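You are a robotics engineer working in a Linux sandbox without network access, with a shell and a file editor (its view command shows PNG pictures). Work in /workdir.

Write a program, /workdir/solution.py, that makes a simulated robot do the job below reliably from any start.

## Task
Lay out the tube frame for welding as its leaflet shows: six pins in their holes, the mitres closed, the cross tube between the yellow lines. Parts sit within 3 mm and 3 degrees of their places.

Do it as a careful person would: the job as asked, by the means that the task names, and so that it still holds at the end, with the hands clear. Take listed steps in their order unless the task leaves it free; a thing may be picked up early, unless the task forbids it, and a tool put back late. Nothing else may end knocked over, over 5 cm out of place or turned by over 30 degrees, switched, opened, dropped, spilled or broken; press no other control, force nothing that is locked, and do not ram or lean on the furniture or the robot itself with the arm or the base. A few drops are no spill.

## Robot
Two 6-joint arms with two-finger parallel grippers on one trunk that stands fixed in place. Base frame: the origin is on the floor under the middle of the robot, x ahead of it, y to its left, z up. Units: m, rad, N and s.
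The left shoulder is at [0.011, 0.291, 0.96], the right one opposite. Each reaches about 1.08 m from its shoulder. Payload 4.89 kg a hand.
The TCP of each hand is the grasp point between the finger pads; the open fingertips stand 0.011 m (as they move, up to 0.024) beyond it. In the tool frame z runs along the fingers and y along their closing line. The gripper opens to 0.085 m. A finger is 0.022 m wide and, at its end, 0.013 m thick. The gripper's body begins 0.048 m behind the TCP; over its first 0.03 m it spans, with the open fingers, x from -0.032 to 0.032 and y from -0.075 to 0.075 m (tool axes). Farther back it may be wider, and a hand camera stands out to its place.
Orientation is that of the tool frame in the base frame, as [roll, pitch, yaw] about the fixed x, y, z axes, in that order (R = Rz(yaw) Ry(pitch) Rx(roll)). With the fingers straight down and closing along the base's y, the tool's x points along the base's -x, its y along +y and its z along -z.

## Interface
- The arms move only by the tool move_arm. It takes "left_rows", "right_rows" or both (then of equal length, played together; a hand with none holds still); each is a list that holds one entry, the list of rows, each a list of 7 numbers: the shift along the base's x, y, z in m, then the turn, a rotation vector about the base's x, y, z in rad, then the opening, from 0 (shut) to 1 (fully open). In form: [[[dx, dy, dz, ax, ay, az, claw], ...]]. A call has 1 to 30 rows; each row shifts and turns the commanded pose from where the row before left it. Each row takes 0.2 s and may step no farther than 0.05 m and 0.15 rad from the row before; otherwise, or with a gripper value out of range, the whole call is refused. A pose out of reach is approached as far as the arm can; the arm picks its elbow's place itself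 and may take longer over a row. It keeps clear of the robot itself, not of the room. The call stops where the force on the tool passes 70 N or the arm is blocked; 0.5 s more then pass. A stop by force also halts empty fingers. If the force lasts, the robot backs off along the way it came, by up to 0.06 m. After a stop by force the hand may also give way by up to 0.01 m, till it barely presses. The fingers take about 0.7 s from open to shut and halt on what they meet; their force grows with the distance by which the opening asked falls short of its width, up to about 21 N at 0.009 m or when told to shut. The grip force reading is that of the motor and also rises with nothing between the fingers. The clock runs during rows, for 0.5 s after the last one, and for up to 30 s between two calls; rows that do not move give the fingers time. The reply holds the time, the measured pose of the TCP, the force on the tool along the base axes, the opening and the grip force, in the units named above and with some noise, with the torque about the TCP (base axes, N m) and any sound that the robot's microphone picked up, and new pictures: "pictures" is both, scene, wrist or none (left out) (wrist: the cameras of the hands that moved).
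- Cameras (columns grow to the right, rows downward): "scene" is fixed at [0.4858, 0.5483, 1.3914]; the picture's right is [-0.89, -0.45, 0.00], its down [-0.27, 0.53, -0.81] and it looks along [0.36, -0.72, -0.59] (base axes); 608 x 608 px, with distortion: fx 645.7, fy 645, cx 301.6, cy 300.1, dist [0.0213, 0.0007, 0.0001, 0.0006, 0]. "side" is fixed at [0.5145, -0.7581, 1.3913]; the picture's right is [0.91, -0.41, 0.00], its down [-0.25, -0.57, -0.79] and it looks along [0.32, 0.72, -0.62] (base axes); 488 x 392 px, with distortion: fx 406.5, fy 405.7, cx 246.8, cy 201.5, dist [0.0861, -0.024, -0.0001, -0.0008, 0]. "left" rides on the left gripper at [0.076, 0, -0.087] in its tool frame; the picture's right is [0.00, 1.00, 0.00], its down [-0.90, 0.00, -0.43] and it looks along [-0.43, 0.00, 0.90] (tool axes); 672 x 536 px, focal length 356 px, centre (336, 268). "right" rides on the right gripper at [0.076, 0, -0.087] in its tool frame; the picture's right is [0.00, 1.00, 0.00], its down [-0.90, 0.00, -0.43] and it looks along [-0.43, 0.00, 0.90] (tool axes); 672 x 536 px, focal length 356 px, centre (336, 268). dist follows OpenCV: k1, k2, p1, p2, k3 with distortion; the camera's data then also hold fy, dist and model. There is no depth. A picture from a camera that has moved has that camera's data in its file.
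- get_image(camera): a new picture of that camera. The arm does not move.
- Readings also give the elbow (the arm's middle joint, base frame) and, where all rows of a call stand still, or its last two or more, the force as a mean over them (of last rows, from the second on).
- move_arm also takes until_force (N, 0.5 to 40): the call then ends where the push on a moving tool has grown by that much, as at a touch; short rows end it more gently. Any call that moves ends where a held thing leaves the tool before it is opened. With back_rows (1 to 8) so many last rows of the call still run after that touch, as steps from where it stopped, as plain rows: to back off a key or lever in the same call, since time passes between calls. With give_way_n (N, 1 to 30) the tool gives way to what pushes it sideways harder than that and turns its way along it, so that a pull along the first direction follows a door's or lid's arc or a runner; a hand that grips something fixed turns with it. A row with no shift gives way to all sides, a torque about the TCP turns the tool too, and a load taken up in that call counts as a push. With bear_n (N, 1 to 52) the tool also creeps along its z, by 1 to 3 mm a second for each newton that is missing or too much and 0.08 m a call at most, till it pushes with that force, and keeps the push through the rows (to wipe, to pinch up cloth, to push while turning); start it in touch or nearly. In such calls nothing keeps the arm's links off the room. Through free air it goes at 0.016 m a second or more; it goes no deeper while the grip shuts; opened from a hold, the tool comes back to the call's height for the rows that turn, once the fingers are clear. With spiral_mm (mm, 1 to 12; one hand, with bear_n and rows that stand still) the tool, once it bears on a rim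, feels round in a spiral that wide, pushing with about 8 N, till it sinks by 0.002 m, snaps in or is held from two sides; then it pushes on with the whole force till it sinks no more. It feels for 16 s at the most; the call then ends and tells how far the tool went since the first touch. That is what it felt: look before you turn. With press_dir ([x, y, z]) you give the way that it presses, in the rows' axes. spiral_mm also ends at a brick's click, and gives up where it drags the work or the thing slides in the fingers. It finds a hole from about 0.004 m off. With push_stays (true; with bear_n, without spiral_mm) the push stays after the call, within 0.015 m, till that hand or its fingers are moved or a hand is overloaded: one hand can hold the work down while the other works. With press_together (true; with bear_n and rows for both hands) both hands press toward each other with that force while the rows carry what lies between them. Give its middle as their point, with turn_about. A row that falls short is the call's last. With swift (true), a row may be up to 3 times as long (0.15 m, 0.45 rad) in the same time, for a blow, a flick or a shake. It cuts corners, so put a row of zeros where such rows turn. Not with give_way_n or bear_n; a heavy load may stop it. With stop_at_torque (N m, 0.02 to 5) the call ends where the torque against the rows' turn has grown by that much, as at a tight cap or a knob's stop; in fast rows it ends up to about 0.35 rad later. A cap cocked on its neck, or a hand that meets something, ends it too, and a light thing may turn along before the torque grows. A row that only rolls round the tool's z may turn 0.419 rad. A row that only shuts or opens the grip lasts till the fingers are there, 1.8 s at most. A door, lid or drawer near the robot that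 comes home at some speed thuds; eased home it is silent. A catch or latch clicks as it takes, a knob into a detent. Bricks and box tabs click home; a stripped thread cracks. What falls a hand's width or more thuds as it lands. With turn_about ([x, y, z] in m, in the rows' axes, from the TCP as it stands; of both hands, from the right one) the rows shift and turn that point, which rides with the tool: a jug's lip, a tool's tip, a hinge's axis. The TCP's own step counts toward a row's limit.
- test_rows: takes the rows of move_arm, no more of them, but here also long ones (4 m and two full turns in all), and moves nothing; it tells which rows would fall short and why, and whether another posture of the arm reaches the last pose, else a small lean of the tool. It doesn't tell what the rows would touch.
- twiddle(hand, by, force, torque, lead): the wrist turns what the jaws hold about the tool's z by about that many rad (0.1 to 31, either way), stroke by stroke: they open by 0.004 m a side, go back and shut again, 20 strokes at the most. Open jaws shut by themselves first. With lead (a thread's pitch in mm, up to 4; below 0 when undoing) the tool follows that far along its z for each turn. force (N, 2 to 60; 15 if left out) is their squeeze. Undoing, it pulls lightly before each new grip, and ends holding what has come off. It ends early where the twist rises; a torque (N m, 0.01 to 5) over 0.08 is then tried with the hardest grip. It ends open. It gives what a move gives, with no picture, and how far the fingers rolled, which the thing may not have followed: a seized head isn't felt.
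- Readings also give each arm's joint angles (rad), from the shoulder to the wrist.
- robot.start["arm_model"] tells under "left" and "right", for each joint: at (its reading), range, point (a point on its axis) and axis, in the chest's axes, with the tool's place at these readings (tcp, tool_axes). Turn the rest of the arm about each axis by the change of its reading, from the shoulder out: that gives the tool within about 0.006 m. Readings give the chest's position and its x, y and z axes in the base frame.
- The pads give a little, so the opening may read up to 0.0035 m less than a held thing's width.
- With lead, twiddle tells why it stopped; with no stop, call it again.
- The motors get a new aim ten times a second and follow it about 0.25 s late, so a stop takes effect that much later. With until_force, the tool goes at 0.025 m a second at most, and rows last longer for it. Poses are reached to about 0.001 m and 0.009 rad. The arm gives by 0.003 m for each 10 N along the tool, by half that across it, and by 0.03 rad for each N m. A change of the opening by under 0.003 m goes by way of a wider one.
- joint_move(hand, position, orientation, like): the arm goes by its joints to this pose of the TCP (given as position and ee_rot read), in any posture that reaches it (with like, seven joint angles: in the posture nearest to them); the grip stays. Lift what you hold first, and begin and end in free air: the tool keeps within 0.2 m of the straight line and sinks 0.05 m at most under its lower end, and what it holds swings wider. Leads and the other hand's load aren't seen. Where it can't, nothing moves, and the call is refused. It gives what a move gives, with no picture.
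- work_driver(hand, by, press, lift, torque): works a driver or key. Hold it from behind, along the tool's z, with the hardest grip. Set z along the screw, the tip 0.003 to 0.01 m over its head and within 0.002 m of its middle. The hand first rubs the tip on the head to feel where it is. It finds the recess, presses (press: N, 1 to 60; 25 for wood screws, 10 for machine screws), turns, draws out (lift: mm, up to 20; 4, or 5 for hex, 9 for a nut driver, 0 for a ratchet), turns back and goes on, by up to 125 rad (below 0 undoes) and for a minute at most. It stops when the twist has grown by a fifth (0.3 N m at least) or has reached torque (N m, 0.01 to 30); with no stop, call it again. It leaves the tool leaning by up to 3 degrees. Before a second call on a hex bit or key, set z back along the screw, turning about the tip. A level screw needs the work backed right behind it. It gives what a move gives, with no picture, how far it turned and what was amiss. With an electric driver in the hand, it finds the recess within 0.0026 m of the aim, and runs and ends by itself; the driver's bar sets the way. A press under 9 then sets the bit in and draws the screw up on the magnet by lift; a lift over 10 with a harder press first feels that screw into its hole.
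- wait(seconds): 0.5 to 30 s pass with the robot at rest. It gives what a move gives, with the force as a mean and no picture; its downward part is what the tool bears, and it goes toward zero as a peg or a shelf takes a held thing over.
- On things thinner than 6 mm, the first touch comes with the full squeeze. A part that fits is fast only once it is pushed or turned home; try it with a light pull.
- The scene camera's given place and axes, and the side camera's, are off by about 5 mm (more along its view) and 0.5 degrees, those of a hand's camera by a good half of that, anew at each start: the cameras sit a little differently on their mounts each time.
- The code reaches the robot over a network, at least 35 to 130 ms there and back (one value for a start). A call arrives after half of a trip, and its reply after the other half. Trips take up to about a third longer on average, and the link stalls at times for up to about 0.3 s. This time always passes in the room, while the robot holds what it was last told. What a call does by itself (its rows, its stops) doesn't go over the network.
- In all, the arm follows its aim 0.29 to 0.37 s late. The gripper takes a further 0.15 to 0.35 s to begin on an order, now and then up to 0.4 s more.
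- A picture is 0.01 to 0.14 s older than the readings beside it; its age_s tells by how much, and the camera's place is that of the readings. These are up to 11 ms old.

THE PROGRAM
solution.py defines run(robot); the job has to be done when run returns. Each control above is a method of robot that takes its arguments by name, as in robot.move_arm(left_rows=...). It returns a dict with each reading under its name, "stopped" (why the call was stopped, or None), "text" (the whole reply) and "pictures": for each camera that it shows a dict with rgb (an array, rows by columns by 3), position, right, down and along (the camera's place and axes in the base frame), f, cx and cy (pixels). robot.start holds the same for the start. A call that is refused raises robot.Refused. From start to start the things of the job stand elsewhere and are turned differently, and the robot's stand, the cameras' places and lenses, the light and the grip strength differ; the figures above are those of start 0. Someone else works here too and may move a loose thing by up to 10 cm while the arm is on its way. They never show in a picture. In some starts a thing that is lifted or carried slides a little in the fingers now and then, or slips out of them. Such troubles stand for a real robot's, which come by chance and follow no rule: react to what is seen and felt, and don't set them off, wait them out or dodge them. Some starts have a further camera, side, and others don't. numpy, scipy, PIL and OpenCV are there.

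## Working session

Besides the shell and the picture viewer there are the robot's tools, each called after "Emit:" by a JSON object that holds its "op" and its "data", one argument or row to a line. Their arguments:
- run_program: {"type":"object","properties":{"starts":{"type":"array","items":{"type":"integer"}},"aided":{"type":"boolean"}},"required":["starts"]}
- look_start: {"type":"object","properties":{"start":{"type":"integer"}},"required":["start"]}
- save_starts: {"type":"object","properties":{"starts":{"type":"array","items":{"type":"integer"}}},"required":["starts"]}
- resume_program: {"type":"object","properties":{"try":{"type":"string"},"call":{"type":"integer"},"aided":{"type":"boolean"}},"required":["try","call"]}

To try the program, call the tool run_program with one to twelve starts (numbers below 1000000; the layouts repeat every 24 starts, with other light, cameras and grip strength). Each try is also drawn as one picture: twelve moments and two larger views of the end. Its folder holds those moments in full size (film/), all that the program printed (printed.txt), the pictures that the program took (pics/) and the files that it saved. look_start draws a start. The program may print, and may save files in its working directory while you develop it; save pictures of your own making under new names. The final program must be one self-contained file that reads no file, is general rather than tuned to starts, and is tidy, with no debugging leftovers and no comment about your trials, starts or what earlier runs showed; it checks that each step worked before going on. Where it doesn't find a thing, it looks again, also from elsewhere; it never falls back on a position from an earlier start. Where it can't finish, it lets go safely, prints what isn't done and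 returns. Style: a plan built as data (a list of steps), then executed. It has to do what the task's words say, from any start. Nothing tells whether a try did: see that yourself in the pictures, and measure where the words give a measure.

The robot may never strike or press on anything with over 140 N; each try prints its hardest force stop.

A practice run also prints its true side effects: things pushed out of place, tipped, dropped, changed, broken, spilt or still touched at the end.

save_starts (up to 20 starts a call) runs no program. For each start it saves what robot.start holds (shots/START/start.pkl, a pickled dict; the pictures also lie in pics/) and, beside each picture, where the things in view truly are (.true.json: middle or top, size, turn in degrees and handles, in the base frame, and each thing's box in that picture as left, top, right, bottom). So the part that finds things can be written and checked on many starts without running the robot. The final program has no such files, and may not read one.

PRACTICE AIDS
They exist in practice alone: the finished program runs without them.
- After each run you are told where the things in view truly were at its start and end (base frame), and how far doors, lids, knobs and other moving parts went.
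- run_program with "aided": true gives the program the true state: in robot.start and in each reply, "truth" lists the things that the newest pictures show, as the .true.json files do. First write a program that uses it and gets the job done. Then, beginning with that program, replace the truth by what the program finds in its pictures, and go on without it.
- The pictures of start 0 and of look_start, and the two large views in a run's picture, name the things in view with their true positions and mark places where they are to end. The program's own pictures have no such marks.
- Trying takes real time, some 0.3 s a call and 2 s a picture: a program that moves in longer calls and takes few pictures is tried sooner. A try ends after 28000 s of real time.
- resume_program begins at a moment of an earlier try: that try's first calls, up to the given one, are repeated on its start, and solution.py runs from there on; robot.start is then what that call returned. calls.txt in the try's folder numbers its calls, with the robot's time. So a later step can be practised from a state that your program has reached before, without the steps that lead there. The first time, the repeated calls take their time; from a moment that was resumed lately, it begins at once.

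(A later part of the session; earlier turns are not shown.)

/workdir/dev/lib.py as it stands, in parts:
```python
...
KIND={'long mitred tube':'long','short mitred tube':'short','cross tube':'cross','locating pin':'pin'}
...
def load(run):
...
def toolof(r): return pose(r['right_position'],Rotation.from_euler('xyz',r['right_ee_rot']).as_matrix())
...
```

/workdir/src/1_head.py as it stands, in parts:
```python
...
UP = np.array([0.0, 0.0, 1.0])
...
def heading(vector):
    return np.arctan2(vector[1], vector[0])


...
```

```bash
cd /workdir/dev && cat > log.py <<'E'
from lib import *
# log.py RUN [from to] [notes]
st,L=load(sys.argv[1]); a,b=(int(sys.argv[2]),int(sys.argv[3])) if len(sys.argv)>3 else (0,9999); notes=sys.argv[-1]=='notes'
n=0
def f(x,k=1000,d=1): return '['+' '.join(f'{v*k:.{d}f}' for v in x)+']'
def P(x):
    if isinstance(x,dict) and 'frame' in x: return f"{x['kind']}{f(x['frame'][:3,3])}h{np.degrees(heading(x['frame'][:,2 if x['kind']=='pin' else 0])):.1f}/t{np.degrees(np.arccos(np.clip(x['frame'][2,2],-1,1))):.1f}({x['score']:.2f})"
    if isinstance(x,np.ndarray) and x.shape==(4,4): return f(x[:3,3])+f'h{np.degrees(heading(x[:,0])):.2f}'
    if isinstance(x,list): return ' '.join(P(y) for y in x)
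    return str(x)
for e in L:
    n=e.get('n',n)
    if not a<=n<=b: continue
    if 'note' in e:
        if notes and e['note'] in('refit','pick','check_hold') : continue
        if e['note']=='update' and 'error' not in e:
            near=lambda p,Q:any(p['kind']==q['kind'] and np.linalg.norm(p['frame'][:3,3]-q['frame'][:3,3])<0.0015 for q in Q)
            print(n,f"  # update {e['took']:.0f}s n={len(e['loose'])} gone:",P([p for p in e['before'] if not near(p,e['loose'])]),'new:',P([p for p in e['loose'] if not near(p,e['before'])]) if e['before'] else ' '.join(f"{p['kind']}{p['score']:.2f}" for p in e['loose'])); continue
        print(n,'  #',e['note'],P(e['args']),'->',e.get('error') or P(e['out']), P(e['plate']) if e['note']=='locate_plate' and 'plate' in e else ''); continue
    if 'right_position' not in e: print(n,e['name']); continue
    if notes and 'left the tool' not in (e['stopped'] or ''): continue
    T=toolof(e); s=f"{n} {e['t']:.0f}s {'/'.join(w.split(':')[0] for w in e['where'][-2:])} {f(T[:3,3])} y{np.degrees(heading(np.cross(UP,T[:3,1])))+180:.0f} l{np.degrees(np.arcsin(T[2,0])):.0f} F{f(e.get('right_mean force',e['right_wrist_force']),1)} o{e['right_opening']*1000:.1f}"
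    if e['stopped']: s+=' STOP '+('touch' if 'as much as' in e['stopped'] else e['stopped'][:70])
    if e['pictures']:
        s+=' PIC'
        for t in e.get('truth',[]):
            if t['name'] in KIND and np.linalg.norm(np.array(t['centre'])-T[:3,3])<0.04: s+=f" <{KIND[t['name']]} {f(np.array(t['centre'])-T[:3,3],1000,0)} y{t['yaw']:.0f} t{t['tilt']}>"
    print(s)
E
python3 log.py 011_start5 0 75 | cut -c1-200
```

```text
1 2s locate_plate/park_other [539.4 -321.0 993.3] y0 l0 F[-0.3 -0.1 -0.2] o85.5
2 5s locate_plate/travel [721.1 31.7 999.1] y360 l-0 F[0.3 0.3 -0.0] o85.5 PIC
3 12s look/travel [769.7 80.9 901.8] y360 l-5 F[0.5 0.3 -0.2] o85.5 PIC
4 16s look/travel [788.3 -5.2 879.6] y270 l25 F[0.0 0.1 0.1] o85.5 PIC
5 18s look/travel [765.5 134.9 901.1] y252 l-4 F[0.0 0.2 0.5] o85.5 PIC
6 25s look/travel [768.7 61.1 894.8] y90 l5 F[-0.5 0.3 0.5] o85.5
7 26s look/travel [768.7 61.2 894.8] y90 l5 F[-0.1 0.2 -0.2] o85.5 PIC
8 30s look/travel [767.8 144.5 878.3] y175 l28 F[0.3 -0.3 0.0] o85.5 PIC
9 32s look/travel [733.0 86.0 991.7] y175 l25 F[-0.5 -0.2 0.4] o85.5 PIC
10 34s look/travel [682.7 -21.1 875.8] y175 l25 F[-0.2 -0.2 0.1] o85.5 PIC
10   # locate_plate  -> None [785.9 84.9 782.0]h0.08
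11 41s look/travel [714.1 -142.3 1101.5] y164 l20 F[-0.2 -0.5 0.7] o85.5 PIC
12 43s look/travel [577.0 -252.9 1086.4] y160 l39 F[-0.6 -0.5 0.1] o85.5 PIC
13 45s look/travel [717.4 -364.8 1111.4] y155 l7 F[0.2 -0.1 -0.3] o85.5 PIC
13   # update 11s n=11 gone:  new: pin1.00 pin1.00 pin1.00 pin1.00 pin1.00 pin1.00 cross0.86 long0.85 long0.83 short0.83 short0.83
14 59s pick/travel [962.2 -104.3 872.5] y180 l35 F[0.8 0.1 -0.2] o38.2 PIC
14   # refit  -> pin[957.7 -104.0 796.0]h0.0/t0.0(1.00) 
15 62s lay/pick [956.9 -103.2 831.1] y180 l35 F[0.0 -0.0 -0.1] o38.2 PIC
15   # refit  -> pin[957.6 -104.0 796.0]h0.0/t0.0(1.00) 
16 64s lay/pick [957.0 -104.2 804.8] y180 l35 F[0.1 0.0 0.0] o38.2
17 66s pick/steer [956.5 -105.0 800.4] y180 l35 F[-0.2 -0.2 0.1] o38.2
18 67s pick/steer [957.0 -104.2 796.1] y180 l35 F[0.2 0.2 -0.1] o38.2
19 69s pick/set_jaws [957.0 -104.1 796.2] y180 l35 F[-0.2 0.1 0.0] o25.6 PIC <pin [1 0 -26] y-92 t0>
20 71s pick/steer [957.1 -104.2 808.6] y180 l35 F[0.2 -0.2 -1.5] o25.6
21 72s pick/steer [957.0 -102.6 821.7] y180 l36 F[-0.4 0.1 -1.5] o25.6
21   # pick  -> pin[0.4 -0.0 0.5]h-0.0/t144.9(1.00) 
22 77s carry/travel [683.0 158.9 877.1] y200 l35 F[-0.1 0.1 -1.9] o25.6 PIC <pin [1 0 -26] y-72 t0>
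22   # check_hold  -> pin[0.5 0.1 0.6]h-0.0/t144.9(0.89) 
23 79s lower_into/travel [686.0 159.7 877.8] y200 l35 F[0.1 -0.1 -1.7] o25.6
24 81s put/lower_into [686.5 160.9 848.8] y200 l35 F[-0.2 0.3 -1.4] o25.6
25 82s lower_into/steer [685.3 159.9 844.4] y200 l35 F[-0.2 -0.1 -1.5] o25.6
26 84s lower_into/steer [684.8 158.6 839.0] y200 l35 F[-0.2 -0.2 -1.6] o25.6
27 85s lower_into/settle [684.3 159.6 837.5] y200 l35 F[0.1 -0.1 -1.2] o25.6
28 86s lower_into/settle [685.2 159.6 837.9] y200 l36 F[-0.2 -0.1 -1.3] o25.6
29 88s lower_into/steer [685.5 159.4 833.2] y200 l35 F[-0.2 -0.2 -1.4] o25.6
30 89s lower_into/steer [684.9 160.0 827.0] y200 l35 F[2.1 -0.4 -0.9] o25.6
31 90s lower_into/steer [684.3 159.5 822.4] y200 l35 F[1.7 0.3 -1.6] o25.6
32 92s lower_into/steer [684.8 159.6 817.4] y200 l35 F[0.6 0.7 -1.5] o25.6
33 93s lower_into/steer [685.4 159.4 812.4] y200 l35 F[-0.4 0.5 2.4] o25.6
34 94s lower_into/steer [685.4 159.4 812.4] y200 l35 F[-0.1 0.9 0.3] o25.6 STOP touch
35 95s lower_into/steer [685.4 159.5 812.4] y200 l35 F[0.6 -0.4 0.3] o25.6 STOP touch
36 97s release/set_jaws [685.4 159.5 812.4] y200 l35 F[0.1 -0.1 0.1] o37.5
37 98s put/release [686.0 161.5 848.5] y200 l35 F[-0.4 -0.3 0.3] o37.5
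38 100s release/travel [686.2 160.3 874.8] y200 l35 F[-0.0 -0.1 0.2] o37.5 PIC
38   # refit  -> pin[686.3 159.9 812.0]h0.0/t0.0(1.00) 
38   # lay pin B1 -> None 
39 104s pick/travel [954.0 -159.5 874.4] y170 l35 F[0.5 -0.7 -0.2] o37.5 PIC
39   # refit  -> pin[955.3 -157.8 796.0]h0.0/t0.0(1.00) 
40 106s lay/pick [956.3 -159.5 831.8] y170 l35 F[0.1 0.3 0.1] o37.5 PIC
40   # refit  -> pin[955.4 -157.7 796.0]h0.0/t0.0(1.00) 
41 109s lay/pick [955.2 -158.7 804.3] y170 l35 F[0.0 0.3 0.0] o37.5
42 110s pick/steer [955.4 -157.3 800.4] y170 l35 F[0.2 -0.0 -0.1] o37.5
43 111s pick/steer [955.1 -157.3 796.3] y170 l35 F[0.1 0.2 0.0] o37.5
44 113s pick/set_jaws [955.1 -157.3 795.1] y170 l35 F[0.2 -0.1 -0.1] o25.6 PIC <pin [1 -1 -25] y-92 t0>
45 115s pick/steer [955.8 -156.8 808.6] y170 l35 F[0.3 0.1 -1.4] o25.6
46 116s pick/steer [954.0 -157.8 819.6] y170 l35 F[-0.3 0.0 -1.6] o25.6
46   # pick  -> pin[0.8 0.0 -0.5]h0.0/t144.8(1.00) 
47 121s carry/travel [687.8 9.1 877.6] y190 l35 F[-0.4 0.3 -1.1] o25.6 PIC <pin [0 -0 -26] y-73 t0>
47   # check_hold  -> pin[0.8 0.0 -0.5]h0.0/t144.8(0.79) 
48 122s lower_into/travel [684.8 10.1 875.6] y190 l35 F[-0.1 0.0 -1.5] o25.6
49 124s put/lower_into [685.8 10.2 849.0] y190 l35 F[0.0 -0.3 -1.6] o25.6
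50 126s lower_into/steer [686.2 10.5 842.9] y190 l35 F[0.2 0.0 -1.7] o25.6
51 127s lower_into/steer [684.7 10.5 836.5] y190 l35 F[0.1 0.1 -1.2] o25.6
52 129s lower_into/settle [684.4 9.9 836.7] y190 l35 F[-0.2 -0.3 -1.2] o25.6
53 130s lower_into/settle [685.4 9.2 837.6] y190 l35 F[0.3 0.0 -1.7] o25.6
54 132s lower_into/settle [686.2 10.2 837.4] y190 l35 F[0.2 0.0 -1.7] o25.6
55 133s lower_into/steer [686.8 9.5 831.9] y190 l35 F[0.1 0.2 -1.5] o25.6
56 134s lower_into/steer [685.5 10.0 826.7] y190 l36 F[-0.7 0.0 -1.4] o25.6
57 135s lower_into/steer [686.2 10.5 823.3] y190 l35 F[-3.2 -1.3 0.1] o25.6 STOP touch
58 137s carry/travel [685.5 11.1 874.7] y190 l35 F[-0.1 0.3 -1.4] o25.6 PIC <pin [1 -0 -26] y-72 t0>
58   # check_hold  -> pin[0.8 0.0 -0.5]h0.0/t144.8(0.82) 
59 139s lower_into/travel [686.9 9.4 876.8] y190 l35 F[0.2 -0.3 -1.2] o25.6
60 141s put/lower_into [685.5 8.6 847.8] y190 l35 F[0.1 -0.1 -1.7] o25.6
61 142s lower_into/steer [686.3 9.5 841.9] y190 l35 F[0.1 0.1 -1.1] o25.6
62 143s lower_into/steer [687.5 9.1 838.0] y190 l35 F[0.3 -0.0 -1.8] o25.6
63 145s lower_into/settle [688.3 10.2 837.8] y190 l35 F[-0.1 0.3 -1.4] o25.6
64 146s lower_into/settle [687.3 10.1 837.2] y190 l35 F[-0.3 -0.0 -1.5] o25.6
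65 148s lower_into/steer [687.2 10.0 832.7] y190 l35 F[0.3 -0.2 -1.5] o25.6
66 149s lower_into/steer [686.3 10.7 830.9] y190 l35 F[-1.0 -0.4 -0.5] o25.6 STOP touch
67 150s carry/travel [686.8 10.9 876.2] y190 l35 F[0.1 0.1 -1.8] o25.6 PIC <pin [0 0 -25] y-72 t0>
67   # check_hold  -> pin[0.8 0.1 -0.5]h0.0/t144.8(0.86) 
68 152s lower_into/travel [683.3 9.4 875.5] y190 l35 F[-0.2 -0.1 -1.6] o25.6
69 154s put/lower_into [683.4 7.5 849.4] y190 l35 F[0.1 -0.0 -1.6] o25.6
70 155s lower_into/steer [684.5 9.0 843.5] y190 l35 F[-0.1 0.1 -1.6] o25.6
71 157s lower_into/steer [684.5 10.7 838.0] y190 l35 F[-0.1 0.1 -2.0] o25.6
72 158s lower_into/settle [683.4 8.9 835.8] y190 l35 F[-0.1 0.1 -1.5] o25.6
73 160s lower_into/settle [684.2 9.6 837.2] y190 l35 F[0.2 -0.1 -1.5] o25.6
74 161s lower_into/steer [683.9 9.0 832.5] y190 l35 F[0.0 -0.1 -1.5] o25.6
75 162s lower_into/steer [685.2 10.0 830.0] y190 l35 F[5.1 0.5 -0.1] o25.6 STOP touch
```

```bash
cd /workdir; ls; wc -l src/*; cat src/1_head.py src/3_arm.py
```

```text
__pycache__
dev
pics
runs
shots
solution.py
src
start0
  241 src/1_head.py
  434 src/2_vision.py
  132 src/3_arm.py
  475 src/4_job.py
 1282 total
"""Lay out the tube frame on the fixture plate with the right hand and its camera."""
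import functools
import itertools

import cv2
import numpy as np
from scipy import ndimage
from scipy.optimize import least_squares, minimize
from scipy.spatial.transform import Rotation

# The leaflet's steps, in its order: (kind of part, where it goes).
PLAN = [
    ("pin", "B1"), ("pin", "E1"), ("pin", "F2"), ("pin", "A4"), ("pin", "B5"), ("pin", "E5"),
    ("long", "row 5"), ("long", "row 1"), ("short", "column A"), ("short", "column F"),
    ("cross", "yellow lines"),
]

# Middle (x, y) and turn of each tube on the plate, whose x runs from row 1 to 5 and whose y from column F to A.
SLOTS = {
    "row 5": (0.0766, 0.0, 90), "row 1": (-0.0766, 0.0, -90),
    "column A": (0.0, 0.1000, 180), "column F": (0.0, -0.1000, 0),
    "yellow lines": (0.0, 0.0, 0),
}

# Sizes of the fixture and the parts.
PITCH, HOLE_RADIUS = 0.05, 0.008
PLATE_SIZE = np.array([0.26, 0.31, 0.042])
BLOCK_SIZE = np.array([0.32, 0.044, 0.026])
PIN_RADIUS, PIN_HEAD, PIN_SHANK = 0.013, 0.030, 0.022
TUBE_SIDE, TUBE_BEVEL = 0.020, 0.0003
TUBE_LENGTH = {"long": 0.221, "short": 0.171, "cross": 0.131}
HOLES = {column + str(row + 1): np.array([(row - 2) * PITCH, (2.5 - i) * PITCH, 0.0])
         for i, column in enumerate("ABCDEF") for row in range(5)}

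# The hand, in the tool frame: its camera, a line of sight above the fingers, and boxes round what is behind them.
JAW_SPAN, JAW_PLAY, FINGER_TIP, FINGER_WIDTH = 0.085, 0.012, 0.0235, 0.022
CAMERA = np.array([[0, -0.9024, -0.4309, 0.076], [1, 0, 0, 0], [0, -0.4309, 0.9024, -0.087], [0, 0, 0, 1]])
SIGHT = np.array([-0.36, 0.0, 0.93])
HAND_BOXES = [
    ((-0.038, -0.038, -0.170), (0.038, 0.038, -0.090)),
    ((-0.057, -0.018, -0.125), (-0.030, 0.018, -0.083)),
    ((0.060, -0.013, -0.118), (0.098, 0.013, -0.083)),
]

# Places of the hand from which to look for the plate.
LOOKOUTS = [(0.72, 0.03, 1.0), (0.68, -0.2, 1.05), (0.6, 0.15, 1.05), (0.55, 0.0, 1.1)]

# Views of the plate's holes: the point looked at, the camera's offset from it, and the hand's yaw.
CALIBRATION_VIEWS = [
    ((0.0, 0.0, 0), (-0.10, 0.0, 0.20), 180), ((0.0, -0.04, 0), (0.0, -0.015, 0.21), 90),
    ((0.0, 0.03, 0), (0.0, 0.12, 0.20), 90), ((-0.02, -0.03, 0), (0.0, -0.06, 0.21), 270),
    ((0.03, 0.06, 0), (-0.025, 0.0, 0.21), 355), ((0.0, 0.0, 0), (-0.02, 0.0, 0.32), 355),
    ((-0.06, -0.11, 0), (-0.015, 0.0, 0.21), 355),
]

# Where to search for parts: (x, y) from the plate's middle, and the camera's height.
SEARCH_SPOTS = [
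    (0.0, -0.35, 0.42), (0.0, 0.0, 0.30), (0.16, -0.2, 0.30), (0.16, -0.42, 0.30), (-0.08, -0.45, 0.30),
    (-0.10, -0.15, 0.30), (0.2, 0.05, 0.30), (0.0, 0.25, 0.30), (0.0, -0.62, 0.35),
]

# The camera's three offsets from a spot, for each metre of its height.
STANDPOINTS = np.array([(-0.05, 0.35, 1.0), (-0.5, 0.0, 1.0), (-0.05, -0.35, 1.0)])

UP = np.array([0.0, 0.0, 1.0])
DEG = np.pi / 180


class Failed(Exception):
    """Something did not work out."""


# ---------------------------------------------------------------- geometry

def pose(place=(0, 0, 0), turn=(0, 0, 0)):
    """A 4 x 4 pose from a place and a rotation vector or matrix."""
    turn = np.asarray(turn, float)
    out = np.eye(4)
    out[:3, :3] = turn if turn.ndim == 2 else cv2.Rodrigues(turn)[0]
    out[:3, 3] = place
    return out


def inverse(frame):
    return pose(-frame[:3, :3].T @ frame[:3, 3], frame[:3, :3].T)


def apply(frame, points):
    return np.asarray(points) @ frame[:3, :3].T + frame[:3, 3]


def shifted(frame, shift):
    return pose(shift) @ frame


def turned(frame, turn):
    """A pose turned about its own origin by a rotation vector in base axes."""
    return pose(frame[:3, 3], turn) @ pose(turn=frame[:3, :3])


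def unit(vector):
    return vector / (np.linalg.norm(vector) + 1e-12)


def turn_between(start, end):
    """The rotation vector, in base axes, that takes one pose's axes to another's."""
    return Rotation.from_matrix(end[:3, :3] @ start[:3, :3].T).as_rotvec()


def swing_between(start, end):
    """The shortest rotation vector that takes one direction to another."""
    axis = np.cross(start, end)
    return unit(axis) * np.arctan2(np.linalg.norm(axis), np.dot(start, end))


def heading(vector):
    return np.arctan2(vector[1], vector[0])


def attitude(yaw, lean):
    """Tool axes with the camera on the side `yaw` and the fingers leaning toward that side."""
    side = np.array([np.cos(yaw), np.sin(yaw), 0.0])
    x = side * np.cos(lean) + UP * np.sin(lean)
    z = side * np.sin(lean) - UP * np.cos(lean)
    return np.column_stack([x, np.cross(z, x), z])


def ring(count):
    angles = np.arange(count) * 2 * np.pi / count
    return np.column_stack([np.cos(angles), np.sin(angles), np.zeros(count)])


def level_grid(low, high, level, step):
    xs, ys = np.arange(low[0], high[0], step), np.arange(low[1], high[1], step)
    return np.stack(np.broadcast_arrays(xs[:, None], ys[None, :], level), -1)


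def gripper_boxes(opening):
    """The gripper as boxes (low corner, high corner) in the tool frame."""
    half = opening / 2
    tip = 0.024 - 0.013 * (opening / JAW_SPAN) ** 2.5
    one_side = [
        ((-0.011, half, tip - 0.041), (0.011, half + 0.013, tip)),
        ((-0.014, half + 0.002, tip - 0.058), (0.014, half + 0.033, tip - 0.041)),
        ((-0.020, min(half, 0.010) + 0.3 * max(half - 0.010, 0), -0.070), (0.020, half + 0.016, tip - 0.036)),
        ((-0.015, 0.045, -0.095), (0.015, 0.075, tip - 0.059)),
    ]
    other_side = [((lo[0], -hi[1], lo[2]), (hi[0], -lo[1], hi[2])) for lo, hi in one_side]
    palm = ((-0.018, -0.030, -0.090), (0.018, 0.030, -0.048))
    return np.array(one_side + other_side + [palm])


def box_points(box, counts=(2, 2, 2)):
    axes = [np.linspace(lo, hi, n) for lo, hi, n in zip(box[0], box[1], counts)]
    return np.stack(np.meshgrid(*axes), -1).reshape(-1, 3)


@functools.lru_cache(maxsize=None)
def hand_points(opening):
    """Points all over the hand, its camera and the wrist, in the tool frame."""
    boxes = np.vstack([gripper_boxes(opening), HAND_BOXES])
    return np.vstack([box_points(box, np.clip(np.ceil((box[1] - box[0]) / 0.008), 3, 8).astype(int)) for box in boxes])


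def clearance(points, boxes):
    """How far the points stay from the boxes, each given as (pose of its middle, half its size)."""
    gaps = [np.inf]
    for frame, half in boxes:
        outside = np.abs(apply(inverse(frame), points)) - half
        gaps.append((np.linalg.norm(outside.clip(0), axis=1) + outside.max(1).clip(None, 0)).min())
    return min(gaps)


class Part:
    """A pin (origin on its top, z up its axis) or a tube (origin in its middle, x along it, long side at -y)."""

    def __init__(self, kind, frame, score=0.0):
        self.kind, self.frame, self.score = kind, frame, score

    def at(self, frame):
        return Part(self.kind, frame, self.score)

    @property
    def place(self):
        return self.frame[:3, 3]

    @property
    def width(self):
        return 2 * PIN_RADIUS if self.kind == "pin" else TUBE_SIDE

    @property
    def level(self):
        """Whether its z points straight up."""
        return self.frame[2, 2] > 0.99999

    @property
    def roll(self):
        """The quarter turns about a tube's length that bring its z to the face that lies uppermost."""
        return 0 if self.kind == "pin" else round(np.arctan2(-self.frame[2, 1], self.frame[2, 2]) / (90 * DEG))

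    @property
    def boxes(self):
        """The boxes round it, each as (pose of its middle, half its size)."""
        if self.kind != "pin":
            return [(self.frame, np.array([TUBE_LENGTH[self.kind], TUBE_SIDE, TUBE_SIDE]) / 2)]
        return [(self.frame @ pose(-UP * (top + length / 2)), np.array([radius, radius, length / 2]))
                for top, length, radius in ((0, PIN_HEAD, PIN_RADIUS), (PIN_HEAD, PIN_SHANK, HOLE_RADIUS))]

    @property
    def corners(self):
        """Points whose hull is the part."""
        if self.kind == "pin":
            rims = ((PIN_RADIUS, 0.001), (PIN_RADIUS, PIN_HEAD), (HOLE_RADIUS, PIN_HEAD + PIN_SHANK - 0.001))
            return apply(self.frame, np.vstack([ring(16) * radius - UP * depth for radius, depth in rims]))
        points = box_points(np.outer([-1, 1], self.boxes[0][1]))
        if self.kind != "cross":
            points[:, 0] -= np.sign(points[:, 0]) * (points[:, 1] + TUBE_SIDE / 2)
        return apply(self.frame, points)

    @property
    def spine(self):
        """Points along its middle line, short of the ends."""
        if self.kind == "pin":
            return apply(self.frame, -np.outer(np.linspace(0.006, PIN_HEAD + PIN_SHANK - 0.008, 9), UP))
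        half = TUBE_LENGTH[self.kind] / 2 - (0.012 if self.kind == "cross" else 0.024)
        return apply(self.frame, np.outer(np.linspace(-half, half, 41), [1, 0, 0]))

    def overlaps(self, other):
        """Whether the two would take up the same room."""
        return np.linalg.norm(self.spine[:, None] - other.spine, axis=-1).min() < 0.015

    def covers(self, other):
        """Whether it keeps the other from going straight up or coming straight down."""
        apart = self.spine[:, None] - other.spine
        return ((np.linalg.norm(apart[..., :2], axis=-1) < 0.017) & (apart[..., 2] > -0.008)).any()


def rolled(quarters):
    """Quarter turns about x."""
    return pose(turn=(quarters * 90 * DEG, 0, 0))


# ---------------------------------------------------------------- the arm

class Hand:
    """The right hand: what it can reach, its newest reading, and `load`, the part that it holds, in its own frame."""

    def __init__(self, robot):
        self.robot = robot
        model = robot.start["arm_model"]["right"]
        pivots, axes = np.array(model["point"]), np.array(model["axis"])
        flat = pivots - np.outer(pivots @ axes[1], axes[1])
        self.shoulder = pivots[0] + robot.start["chest position"]
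        self.upper_arm, self.forearm = np.linalg.norm(flat[3:5] - flat[[1, 3]], axis=1)
        self.wrist_offset = (pivots[6] - pivots[0]) @ axes[1]
        self.wrist_link = (pivots[4] - pivots[6]) @ axes[5]
        self.hand_length = (model["tcp"] - pivots[4]) @ axes[6]
        self.roll_limit = model["range"][6][1]
        self.claw, self.load = 1.0, None
        self.floor = 0.85
        self.note(robot.start)

    def note(self, reading):
        self.reading, self.opening = reading, reading["right_opening"]
        self.tool = pose(reading["right_position"], Rotation.from_euler("xyz", reading["right_ee_rot"]).as_matrix())

    @property
    def held(self):
        """The load, in the base frame."""
        return self.load.at(self.tool @ self.load.frame)

    def hold(self, part):
        self.load = part.at(inverse(self.tool) @ part.frame)

    # ---- reach

    def joints(self, frame):
        """For a pose: the shoulder's turn, the elbow's bend, the wrist's roll and the height of the wrist's joints."""
        wrist = frame[:3, 3] - self.hand_length * frame[:3, 2] - self.shoulder
        turn = heading(wrist) - np.arcsin(self.wrist_offset / np.hypot(*wrist[:2]))
        side = np.array([-np.sin(turn), np.cos(turn), 0])
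        link = unit(np.cross(frame[:3, 2], side))
        inner = wrist - self.wrist_offset * side - self.wrist_link * link
        bend = (inner @ inner - self.upper_arm ** 2 - self.forearm ** 2) / (2 * self.upper_arm * self.forearm)
        roll = np.arctan2(link @ frame[:3, 1], -link @ frame[:3, 0])
        return turn, np.arccos(min(bend, 1)), roll, self.shoulder[2] + min(wrist[2], inner[2])

    def reaches(self, frame):
        _, elbow, roll, height = self.joints(frame)
        square = abs(frame[:3, 2] @ np.cross(UP, unit(frame[:3, 3] - self.shoulder))) < 0.9
        return elbow > 0.36 and abs(roll) < self.roll_limit - 0.04 and height > self.floor - 0.035 and square

    def aloft(self, frame):
        """The pose, raised till the hand and its load are above all that lies on the bench."""
        points = hand_points(JAW_SPAN / 2)
        if self.load:
            points = np.vstack([points, self.load.corners])
        lowest = min(apply(frame, points)[:, 2].min(), frame[2, 3] - 0.05)
        return shifted(frame, UP * max(self.floor - lowest, 0))

    def line_to(self, start, end):
        """Poses along the straight way, with the wrist rolling the way round that it can."""
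        (turn0, _, roll0, _), (turn1, _, roll1, _) = self.joints(start), self.joints(end)
        shift, swing = end[:3, 3] - start[:3, 3], swing_between(start[:3, 2], end[:3, 2])
        twist = abs(roll1 - roll0 - turn1 + turn0)
        stride = 0.025 if self.load else 0.04
        count = int(max(np.linalg.norm(shift) / stride, np.hypot(np.linalg.norm(swing), twist) / 0.12)) + 1
        frames = []
        for share in np.arange(1, count) / count:
            frame = turned(shifted(start, shift * share), swing * share)
            frames.append(frame @ pose(turn=UP * (roll0 + (roll1 - roll0) * share - self.joints(frame)[2])))
        return frames + [end]

    # ---- moves

    def play(self, frames, rest=2, picture=False, **options):
        """Move through the poses, setting out from the measured one. Gives whether a touch ended the move."""
        rows = []
        for start, end in zip([self.tool] + frames, frames):
            step = np.r_[end[:3, 3] - start[:3, 3], turn_between(start, end)]
            count = int(max(np.linalg.norm(step[:3]) / 0.049, np.linalg.norm(step[3:]) / 0.149)) + 1
            rows += [[*(step / count).tolist(), self.claw]] * count
        rows += [[0.0] * 6 + [self.claw]] * rest
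        for first in range(0, len(rows), 30):
            wanted = "wrist" if picture and first + 30 >= len(rows) else "none"
            self.note(self.robot.move_arm(right_rows=[rows[first:first + 30]], pictures=wanted, **options))
            stop = self.reading["stopped"]
            if self.load and (self.opening < self.load.width - 0.005 or "left the tool" in (stop or "")):
                self.load = None
                raise Failed("the part slipped out of the fingers")
            if stop and "until_force" not in options:
                raise Failed(f"the arm {stop}")
            if stop:
                return True
        return False

    def travel(self, end, picture=False):
        """Go up and across through free air, to this pose or to the lowest safe one above it."""
        start, end = self.aloft(self.tool), self.aloft(end)
        rise = [start, start] if start[2, 3] > self.tool[2, 3] + 0.005 else []
        self.play(rise + [self.aloft(frame) for frame in self.line_to(start, end)], picture=picture)
        if np.linalg.norm((end - self.tool)[:3, 3]) > 0.02 or np.linalg.norm(turn_between(self.tool, end)) > 0.1:
            raise Failed("the arm did not get where it was sent")

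    def steer(self, end, force, step=0.005):
        """Go straight to a pose in short moves, each aimed anew. Gives whether a touch of this force came first."""
        way = end[:3, 3] - self.tool[:3, 3]
        count = max(round(np.linalg.norm(way) / step), 1)
        return any(self.play([shifted(end, -way * left / count)], until_force=force) for left in range(count)[::-1])

    def settle(self, end, tolerance):
        """Correct the pose till it is over `end` within the tolerance, which grows with each try."""
        for tries in range(8):
            miss = max(np.abs((end - self.tool)[:2, 3]).max(), 0.1 * abs(turn_between(self.tool, end)[2]))
            if miss < tolerance * (1 + 0.2 * tries):
                return
            self.play([shifted(end, UP * 0.0015), end])

    def set_jaws(self, width, picture=False):
        self.claw = min(width / JAW_SPAN, 1.0)
        self.play([], rest=5, picture=picture)

    def park_other(self):
        """Take the left hand out of the way, to the side."""
        shift = np.array([0.42, 0.45, 1.10]) - self.robot.start["left_position"]
        count = int(np.linalg.norm(shift) / 0.045) + 1
        self.robot.move_arm(left_rows=[[[*(shift / count).tolist(), 0, 0, 0, 1]] * count])


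def backed(tool, distance):
    """The pose that far out of a grip: upward, as nearly as the fingers' faces allow."""
    return shifted(tool, distance * unit(UP - tool[2, 1] * tool[:3, 1]))
```

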